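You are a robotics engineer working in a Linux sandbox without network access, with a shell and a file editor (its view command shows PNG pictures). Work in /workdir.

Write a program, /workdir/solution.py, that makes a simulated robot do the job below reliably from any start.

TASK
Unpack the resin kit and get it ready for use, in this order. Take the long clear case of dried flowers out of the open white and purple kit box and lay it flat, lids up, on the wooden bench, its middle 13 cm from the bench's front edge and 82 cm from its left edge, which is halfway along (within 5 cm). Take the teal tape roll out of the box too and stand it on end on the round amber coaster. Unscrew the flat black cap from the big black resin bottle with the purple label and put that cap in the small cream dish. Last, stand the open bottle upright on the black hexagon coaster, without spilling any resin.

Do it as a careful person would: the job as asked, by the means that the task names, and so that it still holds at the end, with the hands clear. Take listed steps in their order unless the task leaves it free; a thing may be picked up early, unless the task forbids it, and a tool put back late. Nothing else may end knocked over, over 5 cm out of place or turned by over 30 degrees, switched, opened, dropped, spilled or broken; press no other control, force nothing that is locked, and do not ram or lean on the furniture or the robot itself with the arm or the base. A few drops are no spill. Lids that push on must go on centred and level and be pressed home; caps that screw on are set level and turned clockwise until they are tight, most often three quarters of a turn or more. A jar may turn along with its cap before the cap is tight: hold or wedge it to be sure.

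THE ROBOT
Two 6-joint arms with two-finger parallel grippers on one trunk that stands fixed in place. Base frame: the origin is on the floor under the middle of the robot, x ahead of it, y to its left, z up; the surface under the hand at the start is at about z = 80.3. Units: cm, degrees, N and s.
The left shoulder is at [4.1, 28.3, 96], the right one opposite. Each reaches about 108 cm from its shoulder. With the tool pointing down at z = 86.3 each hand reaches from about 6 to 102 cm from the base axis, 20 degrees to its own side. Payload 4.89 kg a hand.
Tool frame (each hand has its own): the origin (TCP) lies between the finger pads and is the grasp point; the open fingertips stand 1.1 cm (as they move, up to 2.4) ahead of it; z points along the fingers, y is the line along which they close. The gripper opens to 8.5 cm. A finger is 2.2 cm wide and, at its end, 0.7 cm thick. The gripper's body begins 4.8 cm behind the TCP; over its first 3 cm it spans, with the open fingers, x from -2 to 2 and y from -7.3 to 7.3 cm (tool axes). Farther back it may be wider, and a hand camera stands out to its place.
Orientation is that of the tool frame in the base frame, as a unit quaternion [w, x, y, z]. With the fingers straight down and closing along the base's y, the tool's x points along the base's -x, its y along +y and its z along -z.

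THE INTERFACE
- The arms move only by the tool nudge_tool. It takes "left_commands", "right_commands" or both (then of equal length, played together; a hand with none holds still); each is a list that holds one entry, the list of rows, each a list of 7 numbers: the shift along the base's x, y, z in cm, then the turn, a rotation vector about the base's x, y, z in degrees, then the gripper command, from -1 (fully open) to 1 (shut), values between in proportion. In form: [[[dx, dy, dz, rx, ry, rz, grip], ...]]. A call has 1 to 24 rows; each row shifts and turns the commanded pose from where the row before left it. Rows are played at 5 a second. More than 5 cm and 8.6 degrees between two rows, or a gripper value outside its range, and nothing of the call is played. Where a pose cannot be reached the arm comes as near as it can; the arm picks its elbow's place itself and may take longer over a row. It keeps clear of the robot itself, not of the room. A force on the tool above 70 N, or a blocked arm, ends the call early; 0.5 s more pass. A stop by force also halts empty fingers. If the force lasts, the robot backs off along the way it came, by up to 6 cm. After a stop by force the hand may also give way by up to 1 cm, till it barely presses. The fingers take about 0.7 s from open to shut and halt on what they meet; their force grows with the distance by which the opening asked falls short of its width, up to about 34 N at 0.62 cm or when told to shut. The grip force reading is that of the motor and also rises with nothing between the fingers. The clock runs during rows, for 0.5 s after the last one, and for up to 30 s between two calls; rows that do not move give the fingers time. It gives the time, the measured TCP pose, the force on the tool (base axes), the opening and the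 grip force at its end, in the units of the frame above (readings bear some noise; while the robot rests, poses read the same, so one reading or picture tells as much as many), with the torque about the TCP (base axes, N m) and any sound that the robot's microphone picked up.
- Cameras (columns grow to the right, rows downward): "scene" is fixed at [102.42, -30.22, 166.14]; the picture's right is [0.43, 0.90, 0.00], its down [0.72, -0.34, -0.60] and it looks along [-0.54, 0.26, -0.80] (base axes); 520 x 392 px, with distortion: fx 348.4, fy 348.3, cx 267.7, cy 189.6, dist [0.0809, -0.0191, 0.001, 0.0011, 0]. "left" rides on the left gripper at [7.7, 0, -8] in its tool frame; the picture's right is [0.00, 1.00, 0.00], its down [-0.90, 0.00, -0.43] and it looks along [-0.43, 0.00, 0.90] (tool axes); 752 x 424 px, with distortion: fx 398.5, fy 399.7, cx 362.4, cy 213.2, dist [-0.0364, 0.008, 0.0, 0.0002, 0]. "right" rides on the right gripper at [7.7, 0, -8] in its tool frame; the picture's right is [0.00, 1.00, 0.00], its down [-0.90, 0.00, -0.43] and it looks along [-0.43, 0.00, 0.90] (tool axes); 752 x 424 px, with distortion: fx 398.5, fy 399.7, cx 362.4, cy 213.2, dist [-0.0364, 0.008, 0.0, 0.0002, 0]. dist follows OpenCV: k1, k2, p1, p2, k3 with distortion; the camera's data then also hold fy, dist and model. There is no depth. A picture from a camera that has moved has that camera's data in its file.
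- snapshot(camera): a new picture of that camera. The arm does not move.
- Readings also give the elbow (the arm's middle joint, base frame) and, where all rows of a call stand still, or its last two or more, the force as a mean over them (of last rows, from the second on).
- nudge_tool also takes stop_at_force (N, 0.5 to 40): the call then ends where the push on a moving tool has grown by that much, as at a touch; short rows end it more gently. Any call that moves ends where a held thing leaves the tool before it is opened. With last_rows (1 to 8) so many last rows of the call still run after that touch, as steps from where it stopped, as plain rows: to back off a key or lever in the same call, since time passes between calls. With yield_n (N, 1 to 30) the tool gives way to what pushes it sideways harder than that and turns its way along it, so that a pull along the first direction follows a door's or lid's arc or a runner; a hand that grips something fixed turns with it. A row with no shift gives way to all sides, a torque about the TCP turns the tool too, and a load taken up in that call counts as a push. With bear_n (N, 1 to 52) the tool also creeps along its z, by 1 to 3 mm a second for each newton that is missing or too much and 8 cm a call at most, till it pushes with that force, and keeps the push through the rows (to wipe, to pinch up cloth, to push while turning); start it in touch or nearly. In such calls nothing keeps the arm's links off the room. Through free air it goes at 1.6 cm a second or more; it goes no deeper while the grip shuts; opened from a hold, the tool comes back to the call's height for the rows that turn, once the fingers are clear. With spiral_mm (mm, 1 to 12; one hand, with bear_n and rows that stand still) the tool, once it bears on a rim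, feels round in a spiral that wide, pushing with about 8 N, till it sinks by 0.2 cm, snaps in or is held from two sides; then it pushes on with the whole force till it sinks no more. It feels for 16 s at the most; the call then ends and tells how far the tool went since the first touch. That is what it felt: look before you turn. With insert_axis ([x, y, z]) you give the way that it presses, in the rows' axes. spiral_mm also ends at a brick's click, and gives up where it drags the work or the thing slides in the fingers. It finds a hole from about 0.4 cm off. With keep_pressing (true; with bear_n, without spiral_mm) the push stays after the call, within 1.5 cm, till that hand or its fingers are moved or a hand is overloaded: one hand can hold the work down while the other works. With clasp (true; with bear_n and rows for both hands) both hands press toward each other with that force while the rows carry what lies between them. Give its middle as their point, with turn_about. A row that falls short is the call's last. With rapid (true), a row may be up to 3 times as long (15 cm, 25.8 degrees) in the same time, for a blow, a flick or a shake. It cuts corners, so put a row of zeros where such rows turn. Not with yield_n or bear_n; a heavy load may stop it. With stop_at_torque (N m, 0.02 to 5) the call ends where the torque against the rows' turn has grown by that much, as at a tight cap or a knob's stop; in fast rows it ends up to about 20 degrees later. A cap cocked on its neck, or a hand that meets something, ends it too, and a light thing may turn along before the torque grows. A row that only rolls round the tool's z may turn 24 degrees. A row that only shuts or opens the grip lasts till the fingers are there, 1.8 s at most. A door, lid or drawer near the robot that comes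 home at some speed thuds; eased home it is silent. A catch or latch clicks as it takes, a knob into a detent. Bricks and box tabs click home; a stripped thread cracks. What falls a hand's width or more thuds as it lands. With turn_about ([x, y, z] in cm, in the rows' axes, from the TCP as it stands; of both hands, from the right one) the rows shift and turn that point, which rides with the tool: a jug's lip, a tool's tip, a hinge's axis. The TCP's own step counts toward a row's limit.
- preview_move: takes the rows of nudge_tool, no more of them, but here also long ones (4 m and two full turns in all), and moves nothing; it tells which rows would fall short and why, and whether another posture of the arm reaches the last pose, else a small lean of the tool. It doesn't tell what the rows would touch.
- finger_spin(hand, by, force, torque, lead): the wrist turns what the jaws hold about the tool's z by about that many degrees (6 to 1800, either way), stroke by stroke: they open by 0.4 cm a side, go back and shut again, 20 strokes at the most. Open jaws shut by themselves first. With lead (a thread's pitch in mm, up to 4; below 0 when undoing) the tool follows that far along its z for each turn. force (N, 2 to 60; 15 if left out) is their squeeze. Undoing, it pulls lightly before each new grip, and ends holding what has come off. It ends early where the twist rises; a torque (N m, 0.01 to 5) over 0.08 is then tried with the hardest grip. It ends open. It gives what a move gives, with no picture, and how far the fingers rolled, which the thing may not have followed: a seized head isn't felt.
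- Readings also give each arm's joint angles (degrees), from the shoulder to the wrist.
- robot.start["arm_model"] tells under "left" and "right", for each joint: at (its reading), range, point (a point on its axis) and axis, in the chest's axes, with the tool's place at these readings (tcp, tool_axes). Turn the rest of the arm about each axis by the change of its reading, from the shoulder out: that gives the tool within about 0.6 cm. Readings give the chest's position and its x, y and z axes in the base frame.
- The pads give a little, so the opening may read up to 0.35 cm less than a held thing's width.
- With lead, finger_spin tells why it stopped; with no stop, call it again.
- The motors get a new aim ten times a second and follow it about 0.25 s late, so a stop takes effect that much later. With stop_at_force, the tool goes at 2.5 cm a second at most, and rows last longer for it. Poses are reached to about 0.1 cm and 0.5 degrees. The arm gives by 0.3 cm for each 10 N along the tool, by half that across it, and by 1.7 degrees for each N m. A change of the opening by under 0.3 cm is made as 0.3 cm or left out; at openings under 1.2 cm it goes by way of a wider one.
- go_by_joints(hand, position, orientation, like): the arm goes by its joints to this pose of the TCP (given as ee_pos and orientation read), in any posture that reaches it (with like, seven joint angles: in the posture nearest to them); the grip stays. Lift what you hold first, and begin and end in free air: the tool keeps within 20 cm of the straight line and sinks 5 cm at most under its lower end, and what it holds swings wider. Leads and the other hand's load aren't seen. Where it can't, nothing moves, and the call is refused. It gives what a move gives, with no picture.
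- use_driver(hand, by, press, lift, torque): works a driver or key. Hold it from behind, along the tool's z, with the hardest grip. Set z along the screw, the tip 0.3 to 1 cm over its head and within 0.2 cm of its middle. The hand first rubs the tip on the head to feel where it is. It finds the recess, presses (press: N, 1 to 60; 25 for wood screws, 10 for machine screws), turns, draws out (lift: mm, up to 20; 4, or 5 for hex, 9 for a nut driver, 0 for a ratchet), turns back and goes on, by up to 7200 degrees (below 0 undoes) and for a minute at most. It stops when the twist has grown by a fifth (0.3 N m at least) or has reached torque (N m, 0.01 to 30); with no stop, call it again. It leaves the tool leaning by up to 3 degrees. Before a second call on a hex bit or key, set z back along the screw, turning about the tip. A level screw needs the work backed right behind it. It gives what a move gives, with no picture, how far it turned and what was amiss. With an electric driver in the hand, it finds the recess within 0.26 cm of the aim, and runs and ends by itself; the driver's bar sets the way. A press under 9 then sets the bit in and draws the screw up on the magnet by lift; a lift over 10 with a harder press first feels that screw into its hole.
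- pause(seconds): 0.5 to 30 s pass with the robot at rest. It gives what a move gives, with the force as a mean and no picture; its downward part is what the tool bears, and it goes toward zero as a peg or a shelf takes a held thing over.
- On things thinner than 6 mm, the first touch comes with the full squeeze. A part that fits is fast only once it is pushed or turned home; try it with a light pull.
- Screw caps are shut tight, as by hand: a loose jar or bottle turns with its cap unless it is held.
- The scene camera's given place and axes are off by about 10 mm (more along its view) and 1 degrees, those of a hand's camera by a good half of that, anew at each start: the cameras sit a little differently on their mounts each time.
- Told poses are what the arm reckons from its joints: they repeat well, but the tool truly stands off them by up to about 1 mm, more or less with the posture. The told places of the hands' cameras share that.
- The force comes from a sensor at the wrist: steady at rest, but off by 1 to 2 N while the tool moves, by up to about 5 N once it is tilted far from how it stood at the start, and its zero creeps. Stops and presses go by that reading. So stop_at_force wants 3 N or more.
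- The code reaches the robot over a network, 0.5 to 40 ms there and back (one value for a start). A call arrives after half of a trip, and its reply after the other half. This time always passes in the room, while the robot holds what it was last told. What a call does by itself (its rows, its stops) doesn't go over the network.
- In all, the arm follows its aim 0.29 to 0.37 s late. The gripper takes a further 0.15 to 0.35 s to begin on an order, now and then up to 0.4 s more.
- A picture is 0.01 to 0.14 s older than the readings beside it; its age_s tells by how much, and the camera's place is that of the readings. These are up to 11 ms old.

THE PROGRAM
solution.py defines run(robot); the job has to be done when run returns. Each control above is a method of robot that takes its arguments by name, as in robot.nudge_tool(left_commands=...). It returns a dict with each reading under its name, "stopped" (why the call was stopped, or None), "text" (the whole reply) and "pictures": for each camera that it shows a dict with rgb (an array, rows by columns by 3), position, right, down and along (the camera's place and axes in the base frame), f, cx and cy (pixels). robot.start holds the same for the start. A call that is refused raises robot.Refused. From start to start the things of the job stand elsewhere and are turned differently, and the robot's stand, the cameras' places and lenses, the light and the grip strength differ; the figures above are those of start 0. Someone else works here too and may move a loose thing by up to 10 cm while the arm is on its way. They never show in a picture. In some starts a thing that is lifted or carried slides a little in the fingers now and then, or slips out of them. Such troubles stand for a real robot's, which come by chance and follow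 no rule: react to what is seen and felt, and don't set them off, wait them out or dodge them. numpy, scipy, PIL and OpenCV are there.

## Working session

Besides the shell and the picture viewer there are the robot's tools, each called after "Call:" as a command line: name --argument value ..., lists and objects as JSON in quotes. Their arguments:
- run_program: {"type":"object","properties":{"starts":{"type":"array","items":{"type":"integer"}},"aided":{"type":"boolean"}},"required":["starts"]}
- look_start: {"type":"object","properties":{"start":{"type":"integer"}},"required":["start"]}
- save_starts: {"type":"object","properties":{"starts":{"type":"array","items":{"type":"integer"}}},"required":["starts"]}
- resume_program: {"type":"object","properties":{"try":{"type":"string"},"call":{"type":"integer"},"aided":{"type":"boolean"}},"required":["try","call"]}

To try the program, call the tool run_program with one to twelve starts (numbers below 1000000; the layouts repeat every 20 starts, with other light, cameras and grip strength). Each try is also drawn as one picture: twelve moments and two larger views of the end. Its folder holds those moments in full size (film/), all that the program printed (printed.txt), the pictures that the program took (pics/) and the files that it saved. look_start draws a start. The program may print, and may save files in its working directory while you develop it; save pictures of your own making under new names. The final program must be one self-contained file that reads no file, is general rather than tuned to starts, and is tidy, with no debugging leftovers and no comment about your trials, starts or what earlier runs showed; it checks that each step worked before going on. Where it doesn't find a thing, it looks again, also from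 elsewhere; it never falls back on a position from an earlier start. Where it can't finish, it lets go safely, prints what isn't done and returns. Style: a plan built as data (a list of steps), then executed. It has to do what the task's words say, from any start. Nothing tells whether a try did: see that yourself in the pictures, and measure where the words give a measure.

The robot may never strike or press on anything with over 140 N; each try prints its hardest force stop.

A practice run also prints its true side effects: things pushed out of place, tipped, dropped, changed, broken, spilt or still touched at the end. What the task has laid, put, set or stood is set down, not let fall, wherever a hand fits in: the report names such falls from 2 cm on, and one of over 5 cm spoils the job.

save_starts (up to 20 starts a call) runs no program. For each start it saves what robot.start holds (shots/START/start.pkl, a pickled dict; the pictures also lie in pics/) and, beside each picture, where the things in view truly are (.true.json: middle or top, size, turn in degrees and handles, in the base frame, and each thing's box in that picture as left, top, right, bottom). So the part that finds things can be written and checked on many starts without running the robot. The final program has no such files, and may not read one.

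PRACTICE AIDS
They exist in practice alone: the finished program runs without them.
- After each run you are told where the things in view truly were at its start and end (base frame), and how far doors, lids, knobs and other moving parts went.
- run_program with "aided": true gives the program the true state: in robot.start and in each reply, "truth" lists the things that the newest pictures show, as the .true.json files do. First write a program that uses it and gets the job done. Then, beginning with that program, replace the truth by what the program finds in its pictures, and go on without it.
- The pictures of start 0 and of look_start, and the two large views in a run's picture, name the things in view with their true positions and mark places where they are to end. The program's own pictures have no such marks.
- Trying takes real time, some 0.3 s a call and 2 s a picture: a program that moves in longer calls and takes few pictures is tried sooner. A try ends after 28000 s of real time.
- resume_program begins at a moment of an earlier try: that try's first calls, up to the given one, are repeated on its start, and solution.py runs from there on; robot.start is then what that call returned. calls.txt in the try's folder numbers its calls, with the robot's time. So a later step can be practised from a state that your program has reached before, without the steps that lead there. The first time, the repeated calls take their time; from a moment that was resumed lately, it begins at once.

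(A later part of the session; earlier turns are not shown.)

```bash
cd /workdir && cat p2_find.py
```

```text
# ---------------------------------------------------------------- finding things

def ramp(value, zero, one):
    return np.clip((value - zero) / (one - zero), 0.0, 1.0)


def blur(image, sigma):
    return cv2.GaussianBlur(image.astype(np.float32), (0, 0), sigma)


def looks_amber(light, warmth, green):
    return ramp(warmth, 0.05, 0.5)


def looks_slate(light, warmth, green):
    return (ramp(warmth, -0.1, -0.45) + ramp(light, 0.0, -1.4)) / 2 * ramp(light, 0.3, 0.0)


def looks_cream(light, warmth, green):
    return ramp(warmth, -0.03, -0.3) * ramp(light, -0.6, 0.2)


def looks_teal(light, warmth, green):
    return ramp(2 * green - warmth, 0.55, 1.1) * ramp(green, 0.0, 0.08)


def looks_black(light, warmth, green):
    return ramp(light, -0.1, -1.7)


def looks_flowery(light, warmth, green):
    return (np.abs(green) + 0.5 * np.maximum(np.abs(warmth + 0.22) - 0.25, 0)) * ramp(light, -1.0, -0.4)


def looks_wooden(light, warmth, green):
    return ramp(np.abs(warmth), 0.3, 0.15) * ramp(np.abs(green), 0.12, 0.06) * ramp(light, -0.9, -0.6)


def looks_like_mat(light, warmth, green):
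    return ramp(np.abs(warmth + 0.43), 0.25, 0.15) * ramp(np.abs(green), 0.1, 0.05) * ramp(light, 0.25, 0.0)


def small_spots(tone, pixels_per_cm):
    spots = cv2.morphologyEx(blur(tone, 0.1 * pixels_per_cm), cv2.MORPH_TOPHAT, np.ones((int(2 * pixels_per_cm) | 1,) * 2))
    return blur(np.sqrt(ramp(spots, 0.01, 0.2)), 0.15 * pixels_per_cm)


def unlined(tone, pixels_per_cm):
    """Tone down what is crossed by lines, as the cutting mat is."""
    disc = cv2.getStructuringElement(cv2.MORPH_ELLIPSE, (int(3.2 * pixels_per_cm) | 1,) * 2)
    return (tone + cv2.morphologyEx(tone, cv2.MORPH_OPEN, disc)) / 2


class Shape:
    """A thing that is known by its colour and by the outline of its convex parts."""

    def __init__(self, name, looks, parts, level, footprint, sure, period=0, glossy_below=0.0, sift=None, toppled=None):
        self.name, self.looks, self.parts, self.level, self.period = name, looks, parts, level, period
        self.sure, self.sift = sure, sift
        self.forms = (self, toppled) if toppled else (self,)
        self.body = np.concatenate(parts)
        self.height = float(self.body[:, 2].max())
        self.tops = [part[part[:, 2] >= glossy_below] for part in parts]
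        self.radius = float(np.linalg.norm(footprint[:, :2], axis=1).max())
        outward = footprint / np.linalg.norm(footprint, axis=1, keepdims=True)
        self.inner, self.outer = footprint - 0.5 * outward, footprint + 0.7 * outward

    def probes(self, pose, shot, reach):
        """Pairs of pixels just inside and just outside the outline.

        Seen steeply, glossy walls mirror their surroundings, so then only the top counts.
        """
        sight = pose[:3] + self.level * UP - shot.position
        parts = self.tops if np.hypot(*sight[:2]) < 0.55 * abs(sight[2]) else self.parts
        hulls = [cv2.convexHull(shot.project(placed(part, pose)).astype(np.float32))[:, 0] for part in parts]
        step = max(2.0, reach * shot.focal[0] / np.linalg.norm(sight))
        inner, outer = [], []
        for hull in hulls:
            sides = np.roll(hull, -1, 0) - hull
            lengths = np.linalg.norm(sides, axis=1) + 1e-9
            ends = np.cumsum(lengths)
            at = np.arange(0.5, 120 if hull is hulls[0] else 40)
            at *= ends[-1] / len(at)
            k = np.searchsorted(ends, at)
            along = sides[k] / lengths[k, None]
            points = hull[k] + along * (at - ends[k] + lengths[k])[:, None]
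            keep = np.ones(len(points), bool)
            for other in hulls:
                if other is not hull:
                    edge, offset = np.roll(other, -1, 0) - other, points[:, None] - other
                    keep &= (edge[:, 0] * offset[..., 1] < edge[:, 1] * offset[..., 0]).any(1)
            normals = along[keep, ::-1] * [1, -1]
            for distance in (step / 2, step):
                inner.append(points[keep] - distance * normals)
                outer.append(points[keep] + distance * normals)
        return np.concatenate(inner), np.concatenate(outer)

    def rivals(self, pose):
        """The pose, and others that a fit may mistake for it."""
        return [pose + [0, 0, 0, yaw] for yaw in ((0, -30, 30, 90) if self.period == 180 else (0,))]

    def contrast(self, inner, outer):
        return np.tanh(6 * (inner - outer))

    def likeness(self, shot):
        return shot.tone(self.looks, self.sift)


class FlowerCase(Shape):
    """The clear case shows best by its two rows of six flowers, each ringed by colourless walls."""

    def __init__(self):
        plan = rectangle(-6.5, 6.5, -2.65, 2.65)
        super().__init__("flower case", looks_flowery, [np.r_[plan, plan + 1.1 * UP]], 0.4, plan, 0.45, 180,
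                         sift=small_spots)
        flowers = np.array([(2.13 * (i - 2.5), side, 0) for i in range(6) for side in (-1.42, 1.42)])
        around = ring(1.065, 1.2, 0, 8)
        self.inner = (flowers[:, None] + 0.25 * around).reshape(-1, 3)
        self.outer = (flowers[:, None] + around).reshape(-1, 3)

    def probes(self, pose, shot, reach):
        return [shot.project(placed(points + self.level * UP, pose)) for points in (self.inner, self.outer)]

    def rivals(self, pose):
        return [np.r_[placed(np.array([2.13 * shift, 0, 0]), pose), pose[3]] for shift in (0, -1, 1, -2, 2)]

    def contrast(self, inner, outer):
        walls = np.sort(outer.reshape(12, -1), axis=1)[:, -3:].mean(1)
        return np.repeat(np.tanh(4 * (inner.reshape(12, -1).mean(1) - walls)), len(inner) // 12)


def stack(*rings):
    return np.concatenate([ring(*r) for r in rings])


def cylinder(name, looks, radius, length, level, sure):
    """A cylinder that stands on end, or else lies with its axis along its own x."""
    body = stack((radius, radius, 0), (radius, radius, length))
    plan = rectangle(-length / 2, length / 2, -radius, radius)
    toppled = Shape(name, looks, [(body - length / 2 * UP) @ turn("y", 90) + radius * UP], radius,
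                    resample(np.vstack([plan, plan[0]]), 24), sure, period=180)
    return Shape(name, looks, [body], level, ring(1.08 * radius, 1.08 * radius, 0), sure, toppled=toppled)


CASE = FlowerCase()
TAPE = cylinder("tape roll", looks_teal, 2.22, 4.75, 3.5, 0.42)
AMBER = Shape("amber coaster", looks_amber, [stack((4.3, 4.3, 0), (4.3, 4.3, 0.6))], 0.5, ring(4.3, 4.3, 0), 0.4)
HEXAGON = Shape("hexagon coaster", looks_slate, [stack((4.8, 4.8, 0, 6), (4.8, 4.8, 0.6, 6))],
                0.5, ring(4.4, 4.4, 0), 0.53, period=60, sift=unlined)
DISH = Shape("cream dish", looks_cream, [stack((2.0, 2.0, 0), (3.6, 3.6, 1.9, 48))], 1.9, ring(3.6, 3.6, 0), 0.66)
BOTTLE_BODY = stack((3.85, 1.8, 0), (3.92, 1.85, 0.4), (3.92, 1.85, 8.35), (3.68, 1.8, 9.15), (2.9, 1.53, 9.45),
                    (1.4, 1.3, 9.8))
BOTTLE = Shape("resin bottle", looks_black, [BOTTLE_BODY, stack((1.25, 1.25, 10), (1.25, 1.25, 12.1))],
               8.0, ring(4.2, 2.4, 0), 0.55, period=180, glossy_below=6.0)
OPEN_BOTTLE = Shape("open bottle", looks_black, [BOTTLE_BODY, stack((1.05, 1.05, 10), (1.05, 1.05, 11.3))],
                    8.0, ring(4.2, 2.4, 0), 0.55, period=180, glossy_below=6.0)
CAP = cylinder("cap", looks_black, 1.3, 2.1, 1.8, 0.5)
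UPTURNED_CAP = copy(CAP)


def shows_inside(shot, pose):
    """Whether the cap that stands at this pose is upside down: its inside is far darker than its top."""
    top = placed(stack((0.3, 0.3, CAP.height), (0.7, 0.7, CAP.height)), pose)
    return np.median(sample(shot.log_colour(), shot.project(top)) - shot.wood) < -1.55


def agreement(shape, pose, shots, reach=0.0):
    """From 0 to 1: how much of the shape's outline the pictures show at this pose."""
    total = weight = 0.0
    for shot in shots:
        if not shot.faces(pose[:3] + shape.level * UP):
            continue
        pixels = np.concatenate(shape.probes(pose, shot, reach))
        inner, outer = sample(shape.likeness(shot), pixels).reshape(2, -1)
        visible = sample(shot.clear, pixels).reshape(2, -1).min(0)
        total += np.mean(shape.contrast(inner, outer) * visible)
        weight += visible.mean()
    return total / max(weight + 0.1, 0.6)


def refine(shape, pose, shots, reaches, free_height):
    free = [0, 1] + [2] * free_height + [3] * bool(shape.period)
    pose = np.array(pose, float)
    for reach in reaches:
        unit = np.diag([1, 1, 1, 15])[free] * reach
        best = minimize(lambda move: -agreement(shape, pose + move @ unit, shots, reach), np.zeros(len(free)),
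                        method="Nelder-Mead", options={"initial_simplex": np.eye(len(free) + 1, len(free), -1),
                                                       "xatol": 0.08, "fatol": 0.01, "maxfev": 150})
        pose = pose + best.x @ unit
    return -best.fun, pose


def candidates(shape, shots, grid, foot, count):
    """The places where the shape's plan fits the pictures best."""
    views = [shot.plan_view(shape.likeness(shot), grid, foot + shape.level) for shot in shots]
    plan = sum(view * valid for view, valid in views) / np.maximum(sum(valid for _, valid in views), 1)
    plan = cv2.GaussianBlur(plan.astype(np.float32), (0, 0), 0.8)
    stencil = Grid.around((0, 0), shape.radius + 1.5, shape.radius + 1.5, grid.cell)
    yaws = np.arange(0, max(shape.period, 1), 6 if shape is CASE else 15)
    fits = []
    for yaw in yaws:
        kernel = np.zeros(stencil.shape, np.float32)
        np.add.at(kernel, stencil.index(placed(shape.inner, [0, 0, 0, yaw])), 1)
        np.add.at(kernel, stencil.index(placed(shape.outer, [0, 0, 0, yaw])), -1)
        fits.append(cv2.filter2D(plan, -1, kernel))
    best, turned = np.max(fits, 0), yaws[np.argmax(fits, 0)]
    rows, columns = np.nonzero((best == cv2.dilate(best, np.ones((7, 7)))) & (best > 0))
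    order = np.argsort(-best[rows, columns])[:count]
    return [np.r_[grid.place(r, c, foot), turned[r, c]] for r, c in zip(rows[order], columns[order])]


def locate(shape, shots, grid, feet, allowed):
    """The best (agreement, pose) of a shape within the grid; given several heights, the height is fitted too."""
    free_height = len(feet) > 1

    def best_of(seeds, reaches, count):
        fits = [refine(shape, pose, shots, reaches, free_height) for pose in seeds]
        fits = [fit for fit in fits if min(feet) - 1 < fit[1][2] < max(feet) + 1.5 and allowed(fit[1])]
        return sorted(fits, key=lambda fit: -fit[0])[:count]

    seeds = [pose for foot in feet for pose in candidates(shape, shots, grid, foot, 10) if allowed(pose)]
    seeds.sort(key=lambda pose: -agreement(shape, pose, shots, 1.0))
    seeds = [pose for _, pose in best_of(seeds[:8], (1.0, 0.4), 2)]
    fits = best_of([rival for pose in seeds for rival in shape.rivals(pose)], (0.8, 0.35, 0.12), 1)
    return fits[0] if fits else (0.0, None)


def bench_corner(shots):
    """The pose of the bench's front left corner, its yaw pointing across the top, or None if it is not in view.

    Laid onto the plane of the top, two pictures agree on the bench and differ on the floor beyond it.
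    """
    grid = Grid.around((35, 15), 30, 95, 0.25)
    views = [shot.plan_view(shot.log_colour().mean(2), grid, BENCH_Z) for shot in shots]
    details = [(blur(view, 1) - blur(view, 3), blur(valid, 4) > 0.98) for view, valid in views]
    votes = np.zeros(grid.shape)
    for (a, valid_a), (b, valid_b) in combinations(details, 2):
        match = 2 * blur(a * b, 2) / (blur(a * a + b * b, 2) + 1e-9)
        votes += np.clip(match - 0.65, -0.3, 0.3) * (valid_a & valid_b)
    points, weights = grid.points()[votes != 0], votes[votes != 0]
    bins = np.arange(-100, 130, 0.25)
    best = (0.0, None)
    for yaw in np.arange(-15, 15.1, 0.5):
        local = points @ turn("z", yaw)
        tally = np.histogram2d(local[:, 0], local[:, 1], (bins, bins), weights=weights)[0]
        within = tally[::-1].cumsum(0)[::-1].cumsum(1)
        i, j = np.unravel_index(within.argmax(), within.shape)
        floor_seen = min(-tally[:i].sum(), -tally[:, j + 1:].sum()) > 50
        if floor_seen and within[i, j] > best[0]:
            best = within[i, j], np.r_[turn("z", yaw) @ [bins[i], bins[j + 1], BENCH_Z], yaw]
    if best[1] is None:
        return None
    corner = best[1]
    for across, along, turns in (([1, 0, 0], [0, -140, 0], np.arange(-1.5, 1.6, 0.25)), ([0, -1, 0], [25, 0, 0], [0])):
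        line, across = np.linspace(0, 1, 200)[:, None] * along, np.array(across, float)

        def step_at(pose):
            inside, outside = (grid.index(placed(line + side * across, pose)) for side in (0.35, -0.35))
            return abs(sum(np.sum((view[inside] - view[outside]) * valid[inside] * valid[outside]) for view, valid in views))

        corner = max((np.r_[placed(shift * across, corner), corner[3] + yaw]
                      for shift in np.arange(-3, 3, 0.125) for yaw in turns), key=step_at)
    return corner
```

```bash
cd /workdir && cat p3_map.py p4_hand.py
```

```text
# ---------------------------------------------------------------- the bench from above

class BenchMap:
    """Where the bench is bare wood, bare cutting mat or cluttered, and the ways across it."""

    LOW_CLUTTER, TALL_CLUTTER = 2.0, 7.0

    def __init__(self, shots, corner, loose_things):
        grid = self.grid = Grid.around((62, -5), 42, 85, 0.5)

        def share(looks):
            views = [shot.plan_view(blur(shot.tone(looks), 1.5), grid, BENCH_Z) for shot in shots]
            seen = np.maximum(sum(valid for _, valid in views), 1)
            return (sum(view * valid for view, valid in views) / seen).astype(np.float32)

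        def patches(mask, least_area):
            labels, _ = label(mask)
            return mask & (np.bincount(labels.ravel())[labels] * grid.cell ** 2 > least_area)

        vacant = np.zeros(grid.shape, bool)
        for shape, pose in loose_things.items():
            vacant |= grid.covered(placed(shape.outer, pose))
            for shot in shots:
                shot.hide(placed(shape.body, pose))
        wood, mat = share(looks_wooden), share(looks_like_mat)
        self.wood, self.mat = patches(wood > 0.5, 100), patches(cv2.medianBlur(mat, 3) > 0.5, 100)
        bare = cv2.medianBlur(mat + wood * (blur(self.wood, 1) > 0.1), 3) > 0.55
        bare = ~patches(~bare & (blur(vacant, 1) < 0.1), 3)
        bulky = cv2.morphologyEx(np.uint8(~bare), cv2.MORPH_OPEN, np.ones((13, 13))) > 0
        self.clutter = np.where(blur(bulky, 2) > 0.1, self.TALL_CLUTTER, self.LOW_CLUTTER) * ~bare
        local = (grid.points(BENCH_Z) - corner[:3]) @ turn("z", corner[3])
        self.margin = np.minimum(local[..., 0], -local[..., 1])
        self.clutter[self.margin < 1] = 0

    def floor(self, point):
        return BENCH_Z + 0.3 * self.mat[self.grid.index(point)]

    def heights(self, things):
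        """How high the clutter and the things, given as clouds of points, stand above the bench."""
        heights = self.clutter.copy()
        for points in things:
            heights = np.maximum(heights, self.grid.covered(points) * (points[:, 2].max() - BENCH_Z))
        return heights

    def swept(self, values, footprint):
        """For each place, the greatest value under the footprint if it stood there."""
        reach = np.abs(footprint[:, :2]).max() + 1
        kernel = Grid.around((0, 0), reach, reach, self.grid.cell).covered(footprint)
        return cv2.dilate(values.astype(np.float32), np.uint8(kernel))

    def room(self, blocked):
        """The distance to the nearest blocked place; within one, minus the distance to get out."""
        outside, inside = (cv2.distanceTransform(np.uint8(mask), cv2.DIST_L2, 5) for mask in (~blocked, blocked))
        return (outside - inside) * self.grid.cell

    def ways_from(self, start, blocked):
        """The cost of the way from the start to each cell, keeping clear of things and edges, and its last step."""
        room = np.minimum(self.room(blocked), self.margin - 6)
        cost = (1 + 3 * np.exp(-np.maximum(room, 0) / 1.5) + 4 * np.maximum(-room, 0)).ravel()
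        cells = np.arange(cost.size).reshape(self.grid.shape)
        links = [(cells[:-1], cells[1:], 1.0), (cells[:, :-1], cells[:, 1:], 1.0),
                 (cells[:-1, :-1], cells[1:, 1:], 1.41), (cells[:-1, 1:], cells[1:, :-1], 1.41)]
        a, b, length = (np.concatenate([np.broadcast_to(link[k], link[0].shape).ravel() for link in links])
                        for k in range(3))
        graph = coo_matrix((length * self.grid.cell * (cost[a] + cost[b]) / 2, (a, b)), (cost.size, cost.size))
        costs, previous = dijkstra(graph, False, cells[self.grid.index(start)], return_predecessors=True)
        return costs.reshape(self.grid.shape), previous

    def route(self, start, goal, blocked):
        """A smooth path of points on z = 0 from the start to the goal."""
        _, previous = self.ways_from(goal, blocked)
        cells = [np.ravel_multi_index(self.grid.index(start), self.grid.shape)]
        while previous[cells[-1]] >= 0:
            cells.append(previous[cells[-1]])
        path = uniform_filter1d(self.grid.place(*np.unravel_index(cells, self.grid.shape)), 7, axis=0, mode="nearest")
        return np.vstack([at_height(start, 0), path[1:-1], at_height(goal, 0)])


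# ---------------------------------------------------------------- the hands

@dataclass(frozen=True)
class Grasp:
    """How a thing is taken from above and carried."""
    width: float
    opening: float
    height: float  # of the TCP over the thing's foot
    travel: float  # of the thing's foot over what lies below; for a light thing, more than it can slide in the fingers
    weight: float = 0.0  # in N, if enough to be felt


GRASPS = {
    CASE: Grasp(5.3, 7.2, 0.25 + fingertip_lead(5.3), 2.0),
    TAPE: Grasp(4.5, 7.0, 3.6, 3.8),
    BOTTLE: Grasp(3.76, 7.0, 8.3, 1.7, 2.5),
    OPEN_BOTTLE: Grasp(3.76, 7.0, 8.3, 1.7, 2.5),
    CAP: Grasp(2.75, 4.6, 0.3 + fingertip_lead(2.8), 2.3),
}


class Hand:
    """One arm with its gripper and camera. Its tool always has the axes pointing_down(yaw, pitch)."""

    def __init__(self, robot, side, readings):
        self.robot, self.side, self.readings = robot, side, readings
        self.outward = 1 if side == "left" else -1
        self.shoulder = np.array([4.1, 28.3 * self.outward])
        self.grip, self.yaw = -1.0, 0.0
        self.mount, self.wood = np.zeros(6), None
        self.holding, self.steadying, self.unladen = None, False, np.zeros(3)

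    @property
    def position(self):
        return np.array(self.readings[self.side + "_ee_pos"], float)

    @property
    def axes(self):
        return Rotation.from_quat(np.roll(self.readings[self.side + "_orientation"], -1)).as_matrix()

    @property
    def angles(self):
        """The measured yaw and pitch."""
        yaw = nearest_angle(bearing(self.axes[:, 1]) - 90, self.yaw, 360)
        fingers = self.axes[:, 2]
        return np.array([yaw, np.degrees(np.arctan2(-fingers @ heading(yaw), -fingers[2]))])

    @property
    def opening(self):
        return float(self.readings[self.side + "_width"])

    @property
    def force(self):
        return np.array(self.readings.get(self.side + "_mean force", self.readings[self.side + "_wrist_force"]), float)

    @property
    def load_pose(self):
        """Where the held thing is, if it has not slid."""
        return np.r_[self.position - GRASPS[self.holding].height * UP, self.yaw]

    def has_load(self):
        return -0.85 < self.opening - GRASPS[self.holding].width < 0.7

    def play(self, rows, **options):
        """Play rows of shifts and turns; tells whether they ran to their end."""
        rows = [[*map(float, row), self.grip] for row in rows]
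        for first in range(0, len(rows), 24):
            reply = self.robot.nudge_tool(**{self.side + "_commands": [rows[first:first + 24]]}, **options)
            self.readings.update(reply)
            if self.holding and self.grip == 1 and not self.has_load():
                raise Setback(f"the {self.holding.name} is not between the fingers")
            if reply["stopped"]:
                return False
        return True

    def move(self, path, yaw=None, pitch=None, step=4.0, rest=0, **options):
        """Go to a point or along several, turning evenly on the way, and stand still for so many rows."""
        path, start = np.vstack([self.position, path]), self.angles
        change = np.array([start[0] if yaw is None else yaw, start[1] if pitch is None else pitch]) - start
        askew = Rotation.from_matrix(self.axes @ pointing_down(*start).T).as_rotvec(degrees=True)
        count = int(max(lengths_along(path)[-1] / step, (np.linalg.norm(change) + np.linalg.norm(askew)) / 8)) + 1
        axes = [Rotation.from_rotvec((1 - share) * askew, degrees=True)
                * Rotation.from_matrix(pointing_down(*(start + share * change))) for share in np.linspace(0, 1, count + 1)]
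        shifts = np.diff(np.vstack([path[0], resample(path, count)]), axis=0)
        turns = [(b * a.inv()).as_rotvec(degrees=True) for a, b in zip(axes, axes[1:])]
        self.yaw = start[0] + change[0]
        return self.play(np.vstack([np.c_[shifts, turns], np.zeros((rest, 6))]), **options)

    def fly(self, point, yaw, pitch, rest=0):
        """Go towards a point high over the bench, bending the way so that the arm never folds too far."""
        path = resample(np.array([self.position, point]), 10)
        fingers = np.array([pointing_down(*angles)[:, 2] for angles in np.linspace(self.angles, (yaw, pitch), 11)[1:]])
        wrists = (path - WRIST_BEHIND_TCP * fingers)[:, :2] - self.shoulder
        path[:, :2] += wrists * np.maximum(LEAST_REACH / np.linalg.norm(wrists, axis=1, keepdims=True) - 1, 0)
        if not self.move(path, yaw, pitch, rest=rest):
            raise Setback(f"the {self.side} arm has met something")

    def reach(self, point, yaw=None, pitch=None):
        """Go to a point in free air, and make sure of having got there."""
        for _ in range(3):
            self.move(point, yaw, pitch, step=3)
            if np.linalg.norm(self.position - point) < 0.25:
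                return
        raise Setback(f"the {self.side} hand cannot reach")

    def feel_way(self, point):
        """Go slowly to a point, giving up at a touch."""
        if not self.move(point, step=0.7, rest=3, stop_at_force=4):
            raise Setback(f"something is in the way of the {self.side} hand")
        self.unladen = self.force

    def jaws(self, opening):
        grip = float(np.clip(1 - 2 * opening / FULL_OPENING, -1, 1))
        if grip != self.grip:
            self.grip = grip
            self.play(np.zeros((3, 6)))

    def rise(self):
        if self.position[2] < SAFE_Z - 0.5:
            self.move(at_height(self.position, SAFE_Z), step=2.5)

    def park(self):
        self.let_go()
        home = np.array([40, 56 * self.outward, 112])
        if np.linalg.norm(self.position - home) > 3:
            self.fly(home, 0, 0)
        if np.linalg.norm(self.position - home) > 10:
            raise Setback(f"the {self.side} arm cannot get out of the way")

    def picture(self):
        return self.robot.snapshot(camera=self.side)["pictures"][self.side]

    def look(self):
        """A picture from where the hand is, with what it holds left out."""
        shot = Shot(self.picture(), self.opening, self.mount, self.wood)
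        if self.holding:
            for slide in (0, 1.5):
                shot.hide(placed(self.holding.body * 1.08 - slide * UP, self.load_pose))
        return shot

    def face(self, target, distance, yaw, lean):
        """Point the camera at the target from that distance, lean degrees off straight down."""
        self.rise()
        self.jaws(FULL_OPENING)
        pitch = CAMERA_LEAN - lean
        sight = np.sin(np.radians(lean)) * heading(yaw) - np.cos(np.radians(lean)) * UP
        position = np.asarray(target[:3], float) - distance * sight - pointing_down(yaw, pitch) @ CAMERA_AT
        self.fly(at_height(position, max(position[2], SAFE_Z)), yaw, pitch, rest=2)

    def shut_on(self, shape):
        self.holding = shape
        self.jaws(0)

    def touch_down(self):
        """Lower the hand until it, or what it holds, rests on something."""
        self.move(at_height(self.position, BENCH_Z + 1.5), step=0.25, stop_at_force=4)

    def bears_load(self):
        return self.unladen[2] - self.force[2] > GRASPS[self.holding].weight / 2

    def take_up(self):
        """Feel the held bottle stand, grip it anew if it has slid down, and lift it just clear."""
        grasp = GRASPS[self.holding]
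        for _ in range(5):
            self.touch_down()
            if self.load_pose[2] > BENCH_Z + 0.8:
                self.jaws(grasp.width + 0.6)
                self.feel_way(at_height(self.position, BENCH_Z + 0.2 + grasp.height))
                self.jaws(0)
            self.move(self.position + grasp.travel * UP, step=0.6, rest=3)
            if self.bears_load():
                return
        raise Setback(f"the {self.holding.name} keeps sliding down")

    def let_go(self):
        """Set down whatever is between the fingers, ease the grip so that it settles, and draw back clear of it."""
        shape, self.holding = self.holding, None
        if shape:
            self.play(np.zeros((3, 6)))
        if self.steadying:
            self.steadying = False
            self.touch_down()
            self.jaws(GRASPS[BOTTLE].opening)
            self.move(self.position - 14 * self.axes[:, 2], step=2)
        elif shape and self.opening > 0.5:
            self.touch_down()
            self.jaws(self.opening + 0.55)
            if shape is not CAP:
                self.jaws(GRASPS[shape].opening)
        self.rise()
```

```bash
cd /workdir && sed -n 1,420p p5_job.py
```

```text
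# ---------------------------------------------------------------- the job

CASE_SPOT, WORKING_SPOT = "the case's spot", "the working spot"
CASE_FROM_CORNER = np.array([13.0, -82.0, 0.0])
WORKING_YAW = -95.0

# x, y towards the hand's own side, y offset, distance, yaw, lean; the first two show the bench's edges
SURVEY_VIEWS = ((44, 38, 0, 55, 0, 0), (50, 26, 0, 55, 0, 0), (82, 20, -5, 52, 0, 25),
                (64, 18, -8, 32, 70, 25), (64, 18, -8, 42, 0, 5), (64, 18, -8, 32, -70, 25))
# distance, yaw, lean
CLOSE_VIEWS = ((30, 0, 40), (32, 50, 30), (32, -50, 30), (48, 0, 15))
SWEEP_POINTS = tuple((x, y, BENCH_Z) for x in (48, 76) for y in (-60, -30, 0, 30, 55))
# the heights at which the foot is sought of what may lie in the box
FEET_IN_BOX = {CASE: (80.0, 82.5, 85.0), TAPE: (80.0, 82.5, 85.0)}


class Job:
    """The two hands, what they have seen, and the things they can do."""

    def __init__(self, robot):
        readings = dict(robot.start)
        self.hands = self.left, self.right = Hand(robot, "left", readings), Hand(robot, "right", readings)
        self.poses, self.forms, self.last_shot = {}, {}, {}
        self.corner, self.map = None, None
        self.surveys, self.misses = 0, Counter()

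    def use(self, hand):
        for other in self.hands:
            if other is not hand:
                other.park()
        return hand

    def hand_for(self, *things):
        """The hand that already holds something, or else has the least far to reach."""
        if self.left.holding or self.right.holding:
            return self.left if self.left.holding else self.right
        if BOTTLE in things or OPEN_BOTTLE in things or CAP in things:
            return self.right
        points = [self.poses[thing] for thing in things if thing in self.poses] or [(60, 0)]
        return min(self.hands, key=lambda hand: max(gap(hand.shoulder, point) for point in points))

    def let_go(self):
        """Free both hands, noting where to look for what they held: a lost thing may lie on the clutter nearby."""
        for hand in (self.right, self.left):
            if hand.holding:
                below = self.map.swept(self.map.clutter, ring(9, 9, 0))[self.map.grid.index(hand.position)]
                below *= hand.holding in FEET_IN_BOX and not hand.has_load()
                self.poses[hand.holding] = np.r_[at_height(hand.position, BENCH_Z + 0.3 + below / 2), hand.yaw]
            hand.let_go()

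    # ------------------------------------------------------------ looking

    def survey(self):
        """Correct both cameras, find the bench's corner and the things, and map the rest."""
        extra, self.surveys = 4 * self.surveys, self.surveys + 1
        shots = []
        for hand in self.hands:
            self.use(hand)
            pictures = []
            for x, y, offset, distance, yaw, lean in SURVEY_VIEWS:
                hand.face((x - extra / 2, (y + extra) * hand.outward + offset, BENCH_Z), distance + extra, yaw, lean)
                pictures.append(hand.picture())
            rough = [Shot(picture, hand.opening) for picture in pictures]
            mount = calibrate(rough)
            if mount is None:
                raise Setback(f"the {hand.side} camera shows too little detail")
            hand.mount = mount
            hand.wood = np.median(np.concatenate([shot.log_colour()[shot.clear > 0] for shot in rough[:2]]), 0)
            shots.append([Shot(picture, hand.opening, mount, hand.wood) for picture in pictures])
        corner = self.corner = bench_corner(shots[0][:2] + shots[1][:2])
        if corner is None:
            raise Setback("the bench's corner is not in view")
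        shots = shots[0] + shots[1]
        self.poses = {}
        for shape in (CASE, TAPE, BOTTLE, AMBER, HEXAGON, DISH):
            self.spot(shape, shots, Grid.around((64, -5), 36, 78, 0.25))
        self.map = BenchMap(shots, corner, {shape: pose for shape, pose in self.poses.items() if pose[2] < BENCH_Z + 1})
        self.poses[CASE_SPOT] = np.r_[placed(CASE_FROM_CORNER, corner), corner[3] + 90]

    def is_surveyed(self):
        return self.map is not None

    def is_on_bench(self, pose):
        across, along, _ = (pose[:3] - self.corner[:3]) @ turn("z", self.corner[3])
        return across > 0 > along

    def spot(self, shape, shots, grid):
        """Note where the pictures show the thing within the grid, and whether it has toppled; tells whether they do.

        Less evidence is needed for the place where it is expected.
        """
        last, feet = self.poses.get(shape), (BENCH_Z + 0.3,)
        if len(shots) > 1 or last is None or last[2] > BENCH_Z + 1.5 or gap(last, grid.centre) > 1:
            feet = FEET_IN_BOX.get(shape, feet)
        if shape is CAP:
            shots[-1].hide(placed(OPEN_BOTTLE.body, self.poses[OPEN_BOTTLE]))
        best = 0.0
        for form in shape.forms:
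            fits = [locate(form, shots, grid, feet, self.is_on_bench)]
            if last is not None:
                fits.append(refine(form, last, shots, (0.8, 0.35, 0.12), len(feet) > 1))
            for score, pose in fits:
                expected = last is not None and pose is not None and gap(pose, last) < 1.5
                merit = score + 0.08 * expected - 0.05 * (form is not shape)
                if score > shape.sure * (0.7 if expected else 1) and merit > best:
                    best, self.poses[shape], self.forms[shape], self.last_shot[shape] = merit, pose, form, shots[-1]
        if best and self.forms[shape] is CAP and shows_inside(shots[-1], self.poses[CAP]):
            self.forms[CAP] = UPTURNED_CAP
        return best > 0

    def inspect(self, hand, shape):
        """Look for the thing about where it last was, from one side after the other."""
        last = self.poses[shape]
        broadside = nearest_angle(last[3] + 90, 0) if shape.period == 180 else 0
        for distance, yaw, lean in CLOSE_VIEWS:
            self.use(hand).face(last[:3] + shape.height / 2 * UP, distance, broadside + yaw, lean)
            if self.spot(shape, [hand.look()], Grid.around(last, distance / 2 + 3, distance / 2 + 3, 0.25)):
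                return True
        return False

    def sweep(self, shape):
        """Look for the thing all over the bench."""
        for point in sorted(SWEEP_POINTS, key=lambda point: gap(point, self.poses.get(shape, (0, 0)))):
            hand = self.use(self.left if point[1] > 0 else self.right)
            hand.face(point, 48, 0, 15)
            if self.spot(shape, [hand.look()], Grid.around(point, 22, 26, 0.25)):
                return True
        return False

    def find(self, hand, shape):
        if not (shape in self.poses and self.inspect(hand, shape) or self.sweep(shape) and self.inspect(hand, shape)):
            raise Setback(f"the {shape.name} is nowhere to be seen")

    def rests_on(self, shape, place):
        """Whether the pictures show the thing at its place."""
        hand = self.hand_for(shape, place)
        if hand.holding:
            return False
        if isinstance(place, Shape):
            self.find(hand, place)
        self.find(hand, shape)
        return gap(self.poses[shape], self.poses[place]) < (1.6 if isinstance(place, Shape) else 3.0)

    # ------------------------------------------------------------ picking up and setting down

    def heights(self, *left_out):
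        things = [placed(shape.body, pose) for shape, pose in self.poses.items()
                  if isinstance(shape, Shape) and shape not in left_out]
        if self.left.steadying:
            things.append(placed(rectangle(-40, -5, -7.5, 7.5), np.r_[self.left.position + 7 * UP, self.left.yaw]))
        return self.map.heights(things)

    def headroom(self, shape, yaws, *left_out):
        """For each place, how high a carried thing must be for it and the hand to pass over what is there."""
        grasp, heights = GRASPS[shape], self.heights(shape, *left_out)
        margin = 0.3 if grasp.weight else 2.5
        load = ring(np.abs(shape.body[:, 0]).max() + margin, grasp.width / 2 + margin, 0)
        under_load, under_hand = (self.map.swept(heights, np.vstack([placed(outline, [0, 0, 0, yaw]) for yaw in yaws]))
                                  for outline in (load, rectangle(-11, 7, -7.5, 7.5)))
        return np.maximum(under_load + grasp.travel, under_hand - grasp.height - 2)

    def grip_yaw(self, shape, towards):
        """The hand's yaw for a grip from above; round a round thing, it turns after a grip that failed."""
        if self.forms[shape].period:
            return nearest_angle(self.poses[shape][3], towards / 2)
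        return towards - np.sign(towards) * 50 * (self.misses[shape] % 4)

    def look_down_on(self, hand, shape, towards):
        """Take a second look, from above, at a thing just seen from aside; gives its pose."""
        pose = self.poses[shape]
        over = pose[:3] + (shape.height + 9.5) * UP - 3 * heading(bearing(pose[:2] - hand.shoulder))
        hand.move([at_height(over, max(over[2], SAFE_Z)), over], self.grip_yaw(shape, towards), 0, rest=2)
        if not self.spot(shape, [self.last_shot[shape], hand.look()], Grid.around(pose, 4, 4, 0.25)):
            raise Setback(f"the {shape.name} has been moved")
        return self.poses[shape]

    def pick(self, shape, place):
        """Take a thing just seen; on the way to a coaster or dish, the hand's camera will face that."""
        hand, grasp = self.hand_for(shape, place), GRASPS[shape]
        leftward = self.poses[place][1] > self.poses[shape][1] if isinstance(place, Shape) else hand is self.left
        towards = -90 if leftward else 90
        pose = self.look_down_on(self.use(hand), shape, towards)
        hand.jaws(grasp.opening)
        hand.reach(pose[:3] + max(shape.height + 3.5, grasp.height + 2.5) * UP, self.grip_yaw(shape, towards), 0)
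        if agreement(self.forms[shape], pose, [hand.look()], 0.7) < shape.sure / 2:
            raise Setback(f"the {shape.name} has been moved")
        self.misses[shape] += 1
        hand.feel_way(at_height(pose, max(pose[2], self.map.floor(pose)) + grasp.height))
        hand.shut_on(shape)
        self.misses[shape] = 0
        if grasp.weight:
            hand.take_up()

    def carry(self, hand, place, yaw, short=0.0):
        """Carry the load to so far short of the place, round what lies on the way.

        A light thing goes as low as that allows. The bottle stays just clear of the bench, so that it cannot fall
        far, and is weighed every few cm.
        """
        shape, goal, yaws = hand.holding, self.poses[place], (hand.yaw, yaw)
        grasp = GRASPS[shape]
        path = self.map.route(hand.position, goal, self.headroom(shape, yaws, place) > grasp.travel + 0.1)
        path = path[:max(1, sum(gap(point, goal) >= short for point in path))]
        if grasp.weight:
            hops = int(lengths_along(path)[-1] / 2.5) + 1
            for point, angle in zip(resample(path, hops), np.linspace(*yaws, hops + 1)[1:]):
                if not hand.move(at_height(point, hand.position[2]), angle, step=1, rest=3) or not hand.bears_load():
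                    hand.take_up()
        else:
            headroom = self.headroom(shape, yaws)[self.map.grid.index(path)]
            path[:, 2] = BENCH_Z + grasp.height + np.maximum.accumulate(headroom[::-1])[::-1]
            if not (hand.move(path[0], step=1) and hand.move(path, yaw, step=1.5, rest=2)):
                raise Setback(f"the way of the {shape.name} is blocked")

    def deliver(self, hand, place):
        """Bring the load over a coaster or dish, looking again on the way, as that may be moved or brushed."""
        heavy = GRASPS[hand.holding].weight
        self.carry(hand, place, hand.yaw, short=10)
        for _ in range(12):
            expected = self.poses[place]
            seen = self.spot(place, [hand.look()], Grid.around(expected, 18, 18, 0.25))
            remaining = gap(hand.position, self.poses[place])
            if remaining < 0.8:
                if seen:
                    return
                break
            if heavy and gap(expected, self.poses[place]) > 1:
                hand.take_up()
            self.carry(hand, place, hand.yaw, short=remaining - 4 if heavy else 0)
        raise Setback(f"the {place.name} is not under the {hand.holding.name}")

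    def transfer(self, shape, place):
        """Put the thing on a coaster, in the dish or on a spot of the bench."""
        hand = self.hand_for(shape, place)
        if not hand.holding:
            self.pick(shape, place)
        if isinstance(place, Shape):
            self.deliver(hand, place)
        else:
            self.carry(hand, place, nearest_angle(self.poses[place][3], hand.yaw))
        self.let_go()

    def free_places(self, shape, elbow_room, lower_than):
        """The mask of the bare, level places within reach that have nothing so high in the room around them."""
        bench, heights, turned = self.map, self.heights(shape), [0, 0, 0, WORKING_YAW]
        foot, points = placed(shape.outer, turned), bench.grid.points()
        level = (bench.swept(~bench.wood, foot) == 0) | (bench.swept(~bench.mat, foot) == 0)
        free = (bench.swept(heights, foot) == 0) & (bench.swept(heights, placed(elbow_room, turned)) < lower_than)
        return level & free & (bench.margin > 7) & (points[..., 0] < 72) & (np.abs(points[..., 1] + 8) < 27)

    def distances(self, shape):
        return np.linalg.norm(self.map.grid.points()[..., :2] - self.poses[shape][:2], axis=2)

    def shift(self, shape, places, onward):
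        """Move the thing to one of the places, near where it is to go afterwards and on bare wood if there is any."""
        bench, blocked = self.map, self.headroom(shape, [WORKING_YAW]) > GRASPS[shape].travel + 0.1
        cost = (0.4 * bench.ways_from(self.poses[shape], blocked)[0] + self.distances(onward)
                + 25 * bench.mat + 30 * np.maximum(1.5 - bench.room(~places), 0))
        self.poses[WORKING_SPOT] = np.r_[bench.grid.place(*np.unravel_index(cost.argmin(), cost.shape)), WORKING_YAW]
        self.transfer(shape, WORKING_SPOT)

    # ------------------------------------------------------------ the tape roll and the cap

    def stand(self, shape, place):
        """Stand the roll or the cap at its place; one that has toppled is first turned upright at a free spot."""
        if not self.hand_for(shape).holding:
            self.pick(shape, place)
        if self.forms[shape] is shape:
            self.transfer(shape, place)
            return
        nothing_tall = self.map.swept(self.heights(shape), ring(17, 17, 0)) < 9
        self.shift(shape, self.free_places(shape, rectangle(-14, 14, -7, 7), 1.2) & nothing_tall, place)
        hand = self.hand_for(shape)
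        for _ in range(3):
            self.find(hand, shape)
            self.look_down_on(hand, shape, -90 * hand.outward)
            if self.forms[shape] is shape:
                return
            self.quarter_turn(hand, shape)

    def quarter_turn(self, hand, shape):
        """Take the thing with the hand leaning one way, and set it down with the hand leaning the other."""
        form, pose = self.forms[shape], self.poses[shape]
        yaw = nearest_angle(pose[3] if form.period else WORKING_YAW, -90 * hand.outward)
        if abs(nearest_angle(yaw - WORKING_YAW, 0)) > 30:
            raise Setback(f"the {shape.name} lies askew")
        hold = at_height(pose, self.map.floor(pose) + 2.8) + (3.1 - form.body[:, 0].max()) * heading(yaw)
        hand.jaws(GRASPS[shape].opening)
        hand.reach(hold + 7 * UP, yaw, 46)
        hand.feel_way(hold)
        hand.shut_on(shape)
        hand.move(hold + 2.3 * UP, step=1)
        hand.move(hand.position, yaw, -44)
        self.let_go()

    def stands_on(self, shape, place):
        return self.rests_on(shape, place) and self.forms[shape] is shape

    def put_away(self, cap, place):
        """Put the cap at its place; if it lies too near the open bottle for the hand to get at it, move that first."""
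        if self.right.holding or gap(self.poses[cap], self.poses[OPEN_BOTTLE]) > 14:
            self.stand(cap, place)
        else:
            self.find(self.right, OPEN_BOTTLE)
            places = self.free_places(OPEN_BOTTLE, rectangle(-10, 10, -8, 8), 5) & (self.distances(cap) > 16)
            self.shift(OPEN_BOTTLE, places, HEXAGON)

    # ------------------------------------------------------------ opening the bottle

    def working_spots(self):
        """The mask of the places where both hands can work on the bottle, clear of its coaster and the dish."""
        to_dish = (self.poses[DISH][:3] - self.map.grid.points()) @ turn("z", WORKING_YAW)
        apart = (self.distances(HEXAGON) > 11) & ((to_dish[..., 0] > 13) | (np.abs(to_dish[..., 1]) > 18))
        return self.free_places(BOTTLE, rectangle(-19, 0, -7.5, 7.5), 2.5) & apart

    def bottle_is_handy(self, others=(DISH, HEXAGON)):
        for shape in (*others, BOTTLE):
            self.find(self.right, shape)
        bottle = self.poses[BOTTLE]
        return self.working_spots()[self.map.grid.index(bottle)] and abs(nearest_angle(bottle[3] - WORKING_YAW, 0)) < 15

    def bring_bottle(self):
        self.shift(BOTTLE, self.working_spots(), HEXAGON)

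    def steady_bottle(self):
        """Hold the bottle from the left, low down; gives the place of its foot's middle."""
        left, right, pose = self.left, self.right, self.poses[BOTTLE]
        right.move(pose[:3] + 22.5 * UP, nearest_angle(pose[3], WORKING_YAW) + 180, 0, rest=2)
        left.jaws(GRASPS[BOTTLE].opening)
        for back in (14, 8):
            yaw = nearest_angle(pose[3], WORKING_YAW)
            hold = at_height(pose, self.map.floor(pose) + 4.7) - 1.6 * heading(yaw)
            left.reach(hold - back * pointing_down(yaw, -50)[:, 2], yaw, -50)
            if back == 14:
                if not self.spot(BOTTLE, [self.last_shot[BOTTLE], right.look()], Grid.around(pose, 12, 12, 0.25)):
                    raise Setback("the resin bottle has been moved")
                pose = self.poses[BOTTLE]
        left.steadying = True
        left.feel_way(hold)
        left.jaws(0)
        if abs(left.opening - GRASPS[BOTTLE].width) > 0.4:
            raise Setback("the left hand has not got the resin bottle")
        across = left.axes[:, 1]
        foot = at_height(pose[:3] - (pose[:3] - left.position) @ across * across, self.map.floor(pose))
        self.poses[BOTTLE] = np.r_[foot, left.angles[0]]
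        return foot

    def unscrew(self):
        """Turn the cap anticlockwise, stroke by stroke, until a light pull lifts it off."""
        if not self.bottle_is_handy(others=()):
            self.bring_bottle()
            return
        foot, hand, grasp = self.steady_bottle(), self.right, GRASPS[CAP]
        middle = self.left.yaw + 180
        hand.jaws(grasp.opening)
        hand.reach(foot + (BOTTLE.height + 4) * UP, middle - 55, 0)
        hand.feel_way(foot + (BOTTLE.height - CAP.height + grasp.height) * UP)
        for _ in range(12):
            hand.shut_on(CAP)
            hand.move(hand.position + 0.09 * UP, middle + 55, 0, rest=2)
            seat = hand.position
            self.poses[OPEN_BOTTLE] = self.poses.pop(BOTTLE)
            if hand.move(seat + 0.8 * UP, step=0.15, stop_at_force=5):
                hand.move(seat + 2 * UP, middle, step=0.5)
                self.poses[CAP], self.forms[CAP] = hand.load_pose, CAP
                return
            self.poses[BOTTLE], hand.holding = self.poses.pop(OPEN_BOTTLE), None
            hand.jaws(grasp.width + 1.3)
            hand.move(seat, middle - 55)
        raise Setback("the cap does not come off")

    def cap_is_off(self):
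        return OPEN_BOTTLE in self.poses


# ---------------------------------------------------------------- the plan

@dataclass(frozen=True)
class Step:
    what: str
    act: Callable
    is_done: Callable
    things: tuple = ()


PLAN = [
    Step("look over the bench", Job.survey, Job.is_surveyed),
    Step("lay the flower case on the bench", Job.transfer, Job.rests_on, (CASE, CASE_SPOT)),
    Step("stand the tape roll on the amber coaster", Job.stand, Job.stands_on, (TAPE, AMBER)),
    Step("bring the bottle to where both hands can work on it", Job.bring_bottle, Job.bottle_is_handy),
    Step("unscrew the cap", Job.unscrew, Job.cap_is_off),
    Step("put the cap in the cream dish", Job.put_away, Job.rests_on, (CAP, DISH)),
    Step("stand the open bottle on the hexagon coaster", Job.transfer, Job.rests_on, (OPEN_BOTTLE, HEXAGON)),
]
ATTEMPTS = 8


def achieve(robot, job, step):
    """Work at a step until its check says that it is done, or the attempts are used up."""
    for attempts_left in range(ATTEMPTS, -1, -1):
        try:
            if step.is_done(job, *step.things):
                return True
            if attempts_left:
                step.act(job, *step.things)
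        except (Setback, robot.Refused) as trouble:
            print(f"{step.what}: {trouble}")
            job.let_go()
    return False


def first_failure(robot, job, steps):
    return next((step for step in steps if not achieve(robot, job, step)), None)


def run(robot):
    job = Job(robot)
    try:
```

```bash
cd /workdir && sed -n 421,900p p5_job.py; cat build.sh faulthook.py scen.py devhook.py
```

```text
        failed = first_failure(robot, job, PLAN)
        undone = PLAN[PLAN.index(failed):] if failed else [
            step for step in PLAN[:-1] if step.things and not achieve(robot, job, step)]
    finally:
        job.let_go()
        with suppress(Setback):
            job.use(None)
    for step in undone:
        print("Not done:", step.what)
    if not undone:
        print("All done.")
#!/bin/bash
cd /workdir
cat p[0-9]_*.py > solution.py
[ "$1" = dev -o "$1" = fault ] && cat devhook.py >> solution.py
[ "$1" = fault ] && cat faulthook.py scen.py >> solution.py
python3 -c "import ast;ast.parse(open('solution.py').read())" && wc -l solution.py


# ================= dev fault injection (not part of the final file): the program itself lets go / misplaces its belief
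_F = dict(drops={}, moves={}, dist={}, rng=None)
_nudge0 = _Proxy.nudge_tool
def _nudge(s, **k):
    h = 'left' if 'left_commands' in k else 'right'
    job = _S['job']; hand = job.left if h == 'left' else job.right
    shape = hand.holding
    if shape in _F['drops'] and _who().startswith('_nudge<carry') or shape in _F['drops'] and _who().startswith('carry'):
        rows = [list(r) for r in k[h + '_commands'][0]]
        d = _F['dist'].get(shape, 0)
        for i, r in enumerate(rows):
            d += float(np.hypot(r[0], r[1]))
            if d >= _F['drops'][shape]:
                del _F['drops'][shape]
                g = 1 - 2 * (GRASPS[shape].width + 1.2) / 8.5
                new = (rows + [[0.] * 7] * 4)[:i + 4]
                for q in range(i, len(new)): new[q] = new[q][:6] + [g]
                print('INJECT drop', shape.name, 'after', round(d, 1))
                _nudge0(s, **{h + '_commands': [new[-24:] if len(new) <= 24 else new[:24]]})
                if len(new) > 24: _nudge0(s, **{h + '_commands': [new[24:]]})
                return _nudge0(s, **{h + '_commands': [[[0.] * 6 + [1.0]] * 4]})
        _F['dist'][shape] = d
    return _nudge0(s, **k)
_Proxy.nudge_tool = _nudge
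def _misplace(job, shape, when):
    if (shape, when) in _F['moves']:
        size = _F['moves'].pop((shape, when))
        for _ in range(50):
            d = size * heading(_F['rng'].uniform(0, 360)); p = job.poses[shape][:3] + d
            if job.map.margin[job.map.grid.index(p)] > 5 and (p[2] > 82 and d[0] < 1 or job.heights(shape)[job.map.grid.index(p)] < 2.5): break
        print('INJECT move', shape.name, when, _r(d, 1))
        job.poses[shape] = job.poses[shape] + np.r_[d, 0]
        shot = job.last_shot[shape] = copy(job.last_shot[shape]); shot.position = shot.position + d
_ldo, _deliver, _carry, _steady = Job.look_down_on, Job.deliver, Job.carry, Job.steady_bottle
def look_down_on(self, hand, shape, towards):
    _misplace(self, shape, 'early'); _ldo(self, hand, shape, towards); _misplace(self, shape, 'late'); return self.poses[shape]
def deliver(self, hand, place):
    _misplace(self, place, 'early'); _deliver(self, hand, place)
def carry(self, hand, place, yaw, short=0.0):
    if short < 10: _misplace(self, place, 'late')
    _carry(self, hand, place, yaw, short)
def steady_bottle(self):
    _misplace(self, BOTTLE, 'steady'); return _steady(self)
Job.look_down_on, Job.deliver, Job.carry, Job.steady_bottle = look_down_on, deliver, carry, steady_bottle
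_run2 = run
def run(robot):
    _F['seed'] = int(abs(sum(robot.start['right_ee_pos']) * 1000 + sum(robot.start['left_ee_pos']) * 37) + robot.start['pictures']['left']['f'] * 100)
    rng = _F['rng'] = np.random.default_rng(_F['seed'])
    SCENARIO(rng, _F['drops'], _F['moves'])
    _run2(robot)
def SCENARIO(rng, drops, moves):
    drops[TAPE] = rng.uniform(0.5, 25)
    drops[CAP] = rng.uniform(0.5, 25)


# ================= dev hook (not part of the final file)
import pickle as _pk, builtins as _b, time as _time
_NAMES = {CASE: 'dried flower case', TAPE: 'teal tape roll', AMBER: 'amber resin coaster', HEXAGON: 'black hexagon coaster',
          DISH: 'cream trinket dish', BOTTLE: 'black resin bottle', OPEN_BOTTLE: 'black resin bottle', CAP: 'flat black cap'}
_NAMES.update({s.forms[-1]: _NAMES[s] for s in (TAPE, CAP)})
_NAMES[UPTURNED_CAP] = _NAMES[CAP]
_T, _S = {}, dict(n=0, calls=0, job=None, t=0)
def _log(*a):
    with open('log.txt', 'a') as f: f.write(' '.join(map(str, a)) + '\n')
def print(*a):
    _log('###', *a); _b.print(f"[{_S['t']:.0f}]", *a)
def _r(v, n=2): return np.round(np.asarray(v, float), n).tolist()
def _who(k=2):
    import sys
    f, out = sys._getframe(k), []
    while f and len(out) < 3:
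        n = f.f_code.co_name
        if n not in ('play', 'move', 'picture', 'look', 'w', '<genexpr>', '<listcomp>', 'nudge_tool', 'snapshot', '_nudge', 'fly'): out.append(n)
        f = f.f_back
    return '<'.join(out)
class _Proxy:
    def __init__(s, r): s.r = r; s.start = r.start; s.Refused = r.Refused; s.note(r.start)
    def note(s, r):
        job = _S['job']; held = [_NAMES.get(h.holding) for h in job.hands] if job else []
        for t in r.get('truth', []):
            o, n = _T.get(t['name']), t['name']
            if o and 'centre' in t and n in _NAMES.values() and n not in held and not (n == 'flat black cap' and 'black resin bottle' in held):
                if np.linalg.norm(np.array(t['centre']) - o['centre']) > 1.2 and n not in _S.get('was', []):
                    print('MOVED', n, o['centre'], '->', t['centre'], t['yaw'], t['tilt'])
            _T[n] = t
        if job: _S['was'] = held + ['flat black cap'] * ('black resin bottle' in held) if any(held) or 'let_go' not in _who(2) else _S.get('was', [])
    def nudge_tool(s, **k):
        h = 'left' if 'left_commands' in k else 'right'
        r = s.r.nudge_tool(**k); s.note(r); _S['calls'] += 1; _S['t'] = r['time_s']
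        job = _S['job']; hand = job.left if h == 'left' else job.right; x = ''
        t = _T.get(_NAMES.get(hand.holding))
        if t: x = f"rel={_r(np.array(t['centre']) - r[h + '_ee_pos'], 1)} yaw={t['yaw']} tilt={t['tilt']}"
        st = (r['stopped'] or '').replace('the force on the tool changed by as much as was asked', 'TOUCH').split(';')[0]
        extra = [f'{a}: {v}'[:90] for a, v in r.items() if not a.startswith(('left_', 'right_', 'chest', 'left joints', 'right joints', 'stopped')) and a not in ('text', 'stopped', 'time_s', 'truth', 'pictures')]
        _log(f"{_S['calls']:3d} {r['time_s']:6.1f} {_who():32s} {h[0]} p={r[h+'_ee_pos']} F={r[h+'_wrist_force']} w={r[h+'_width']}", x, st, extra or '')
        if 0 and 'feel_way' in _who() and not _S.get('k'): _S['k'] = 1; _log('KEYS', r['text'])
        return r
    def snapshot(s, camera):
        r = s.r.snapshot(camera=camera); s.note(r); _S['calls'] += 1
        job = _S['job']; hand = job.left if camera == 'left' else job.right
        tag = _who().split('<')[0]
        _pk.dump(dict(pic=r['pictures'][camera], truth=list(_T.values()), width=hand.opening, mount=hand.mount, wood=hand.wood,
                      held=hand.holding and (hand.holding.name, hand.load_pose)), open(f"snap_{_S['n']:02d}_{camera}_{tag}.pkl", 'wb'))
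        _log(f"{_S['calls']:3d} snap {_S['n']} {camera} {tag}"); _S['n'] += 1
        return r
def _err(shape, pose):
    t = _T.get(_NAMES.get(shape))
    if t is None or pose is None: return ''
    e = _r(pose[:3] - np.r_[t['centre'][:2], t['foot_top_z'][0]])
    return f"err={e}" + (f" dyaw={nearest_angle(pose[3] - t['yaw'], 0):.1f}" if shape.period == 180 else '') + (f" TILT={t['tilt']}" if t['tilt'] > 10 else '')
_locate, _refine, _agreement, _Job_init, _run = locate, refine, agreement, Job.__init__, run
def locate(shape, shots, *a, **k):
    t = _time.process_time(); r = _locate(shape, shots, *a, **k)
    _log(f"      LOC {shape.name}{'~' * (shape in (TAPE.forms[1], CAP.forms[1]))} n={len(shots)} s={r[0]:.2f}", None if r[1] is None else _r(r[1], 1), _err(shape, r[1]), f'{_time.process_time() - t:.1f}s'); return r
def refine(shape, *a):
    r = _refine(shape, *a)
    if _who(1).startswith('refine<spot'): _log(f"      NEAR {shape.name}{'~' * (shape in (TAPE.forms[1], CAP.forms[1]))} s={r[0]:.2f}", _r(r[1], 1), _err(shape, r[1]))
    return r
def agreement(shape, pose, shots, reach=0.0):
    r = _agreement(shape, pose, shots, reach)
    if reach == 0.7: _log(f"      AGREE {shape.name} s={r:.2f}")
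    return r
def _init(self, robot): _Job_init(self, robot); _S['job'] = self
Job.__init__ = _init
def run(robot):
    _run(_Proxy(robot))
```

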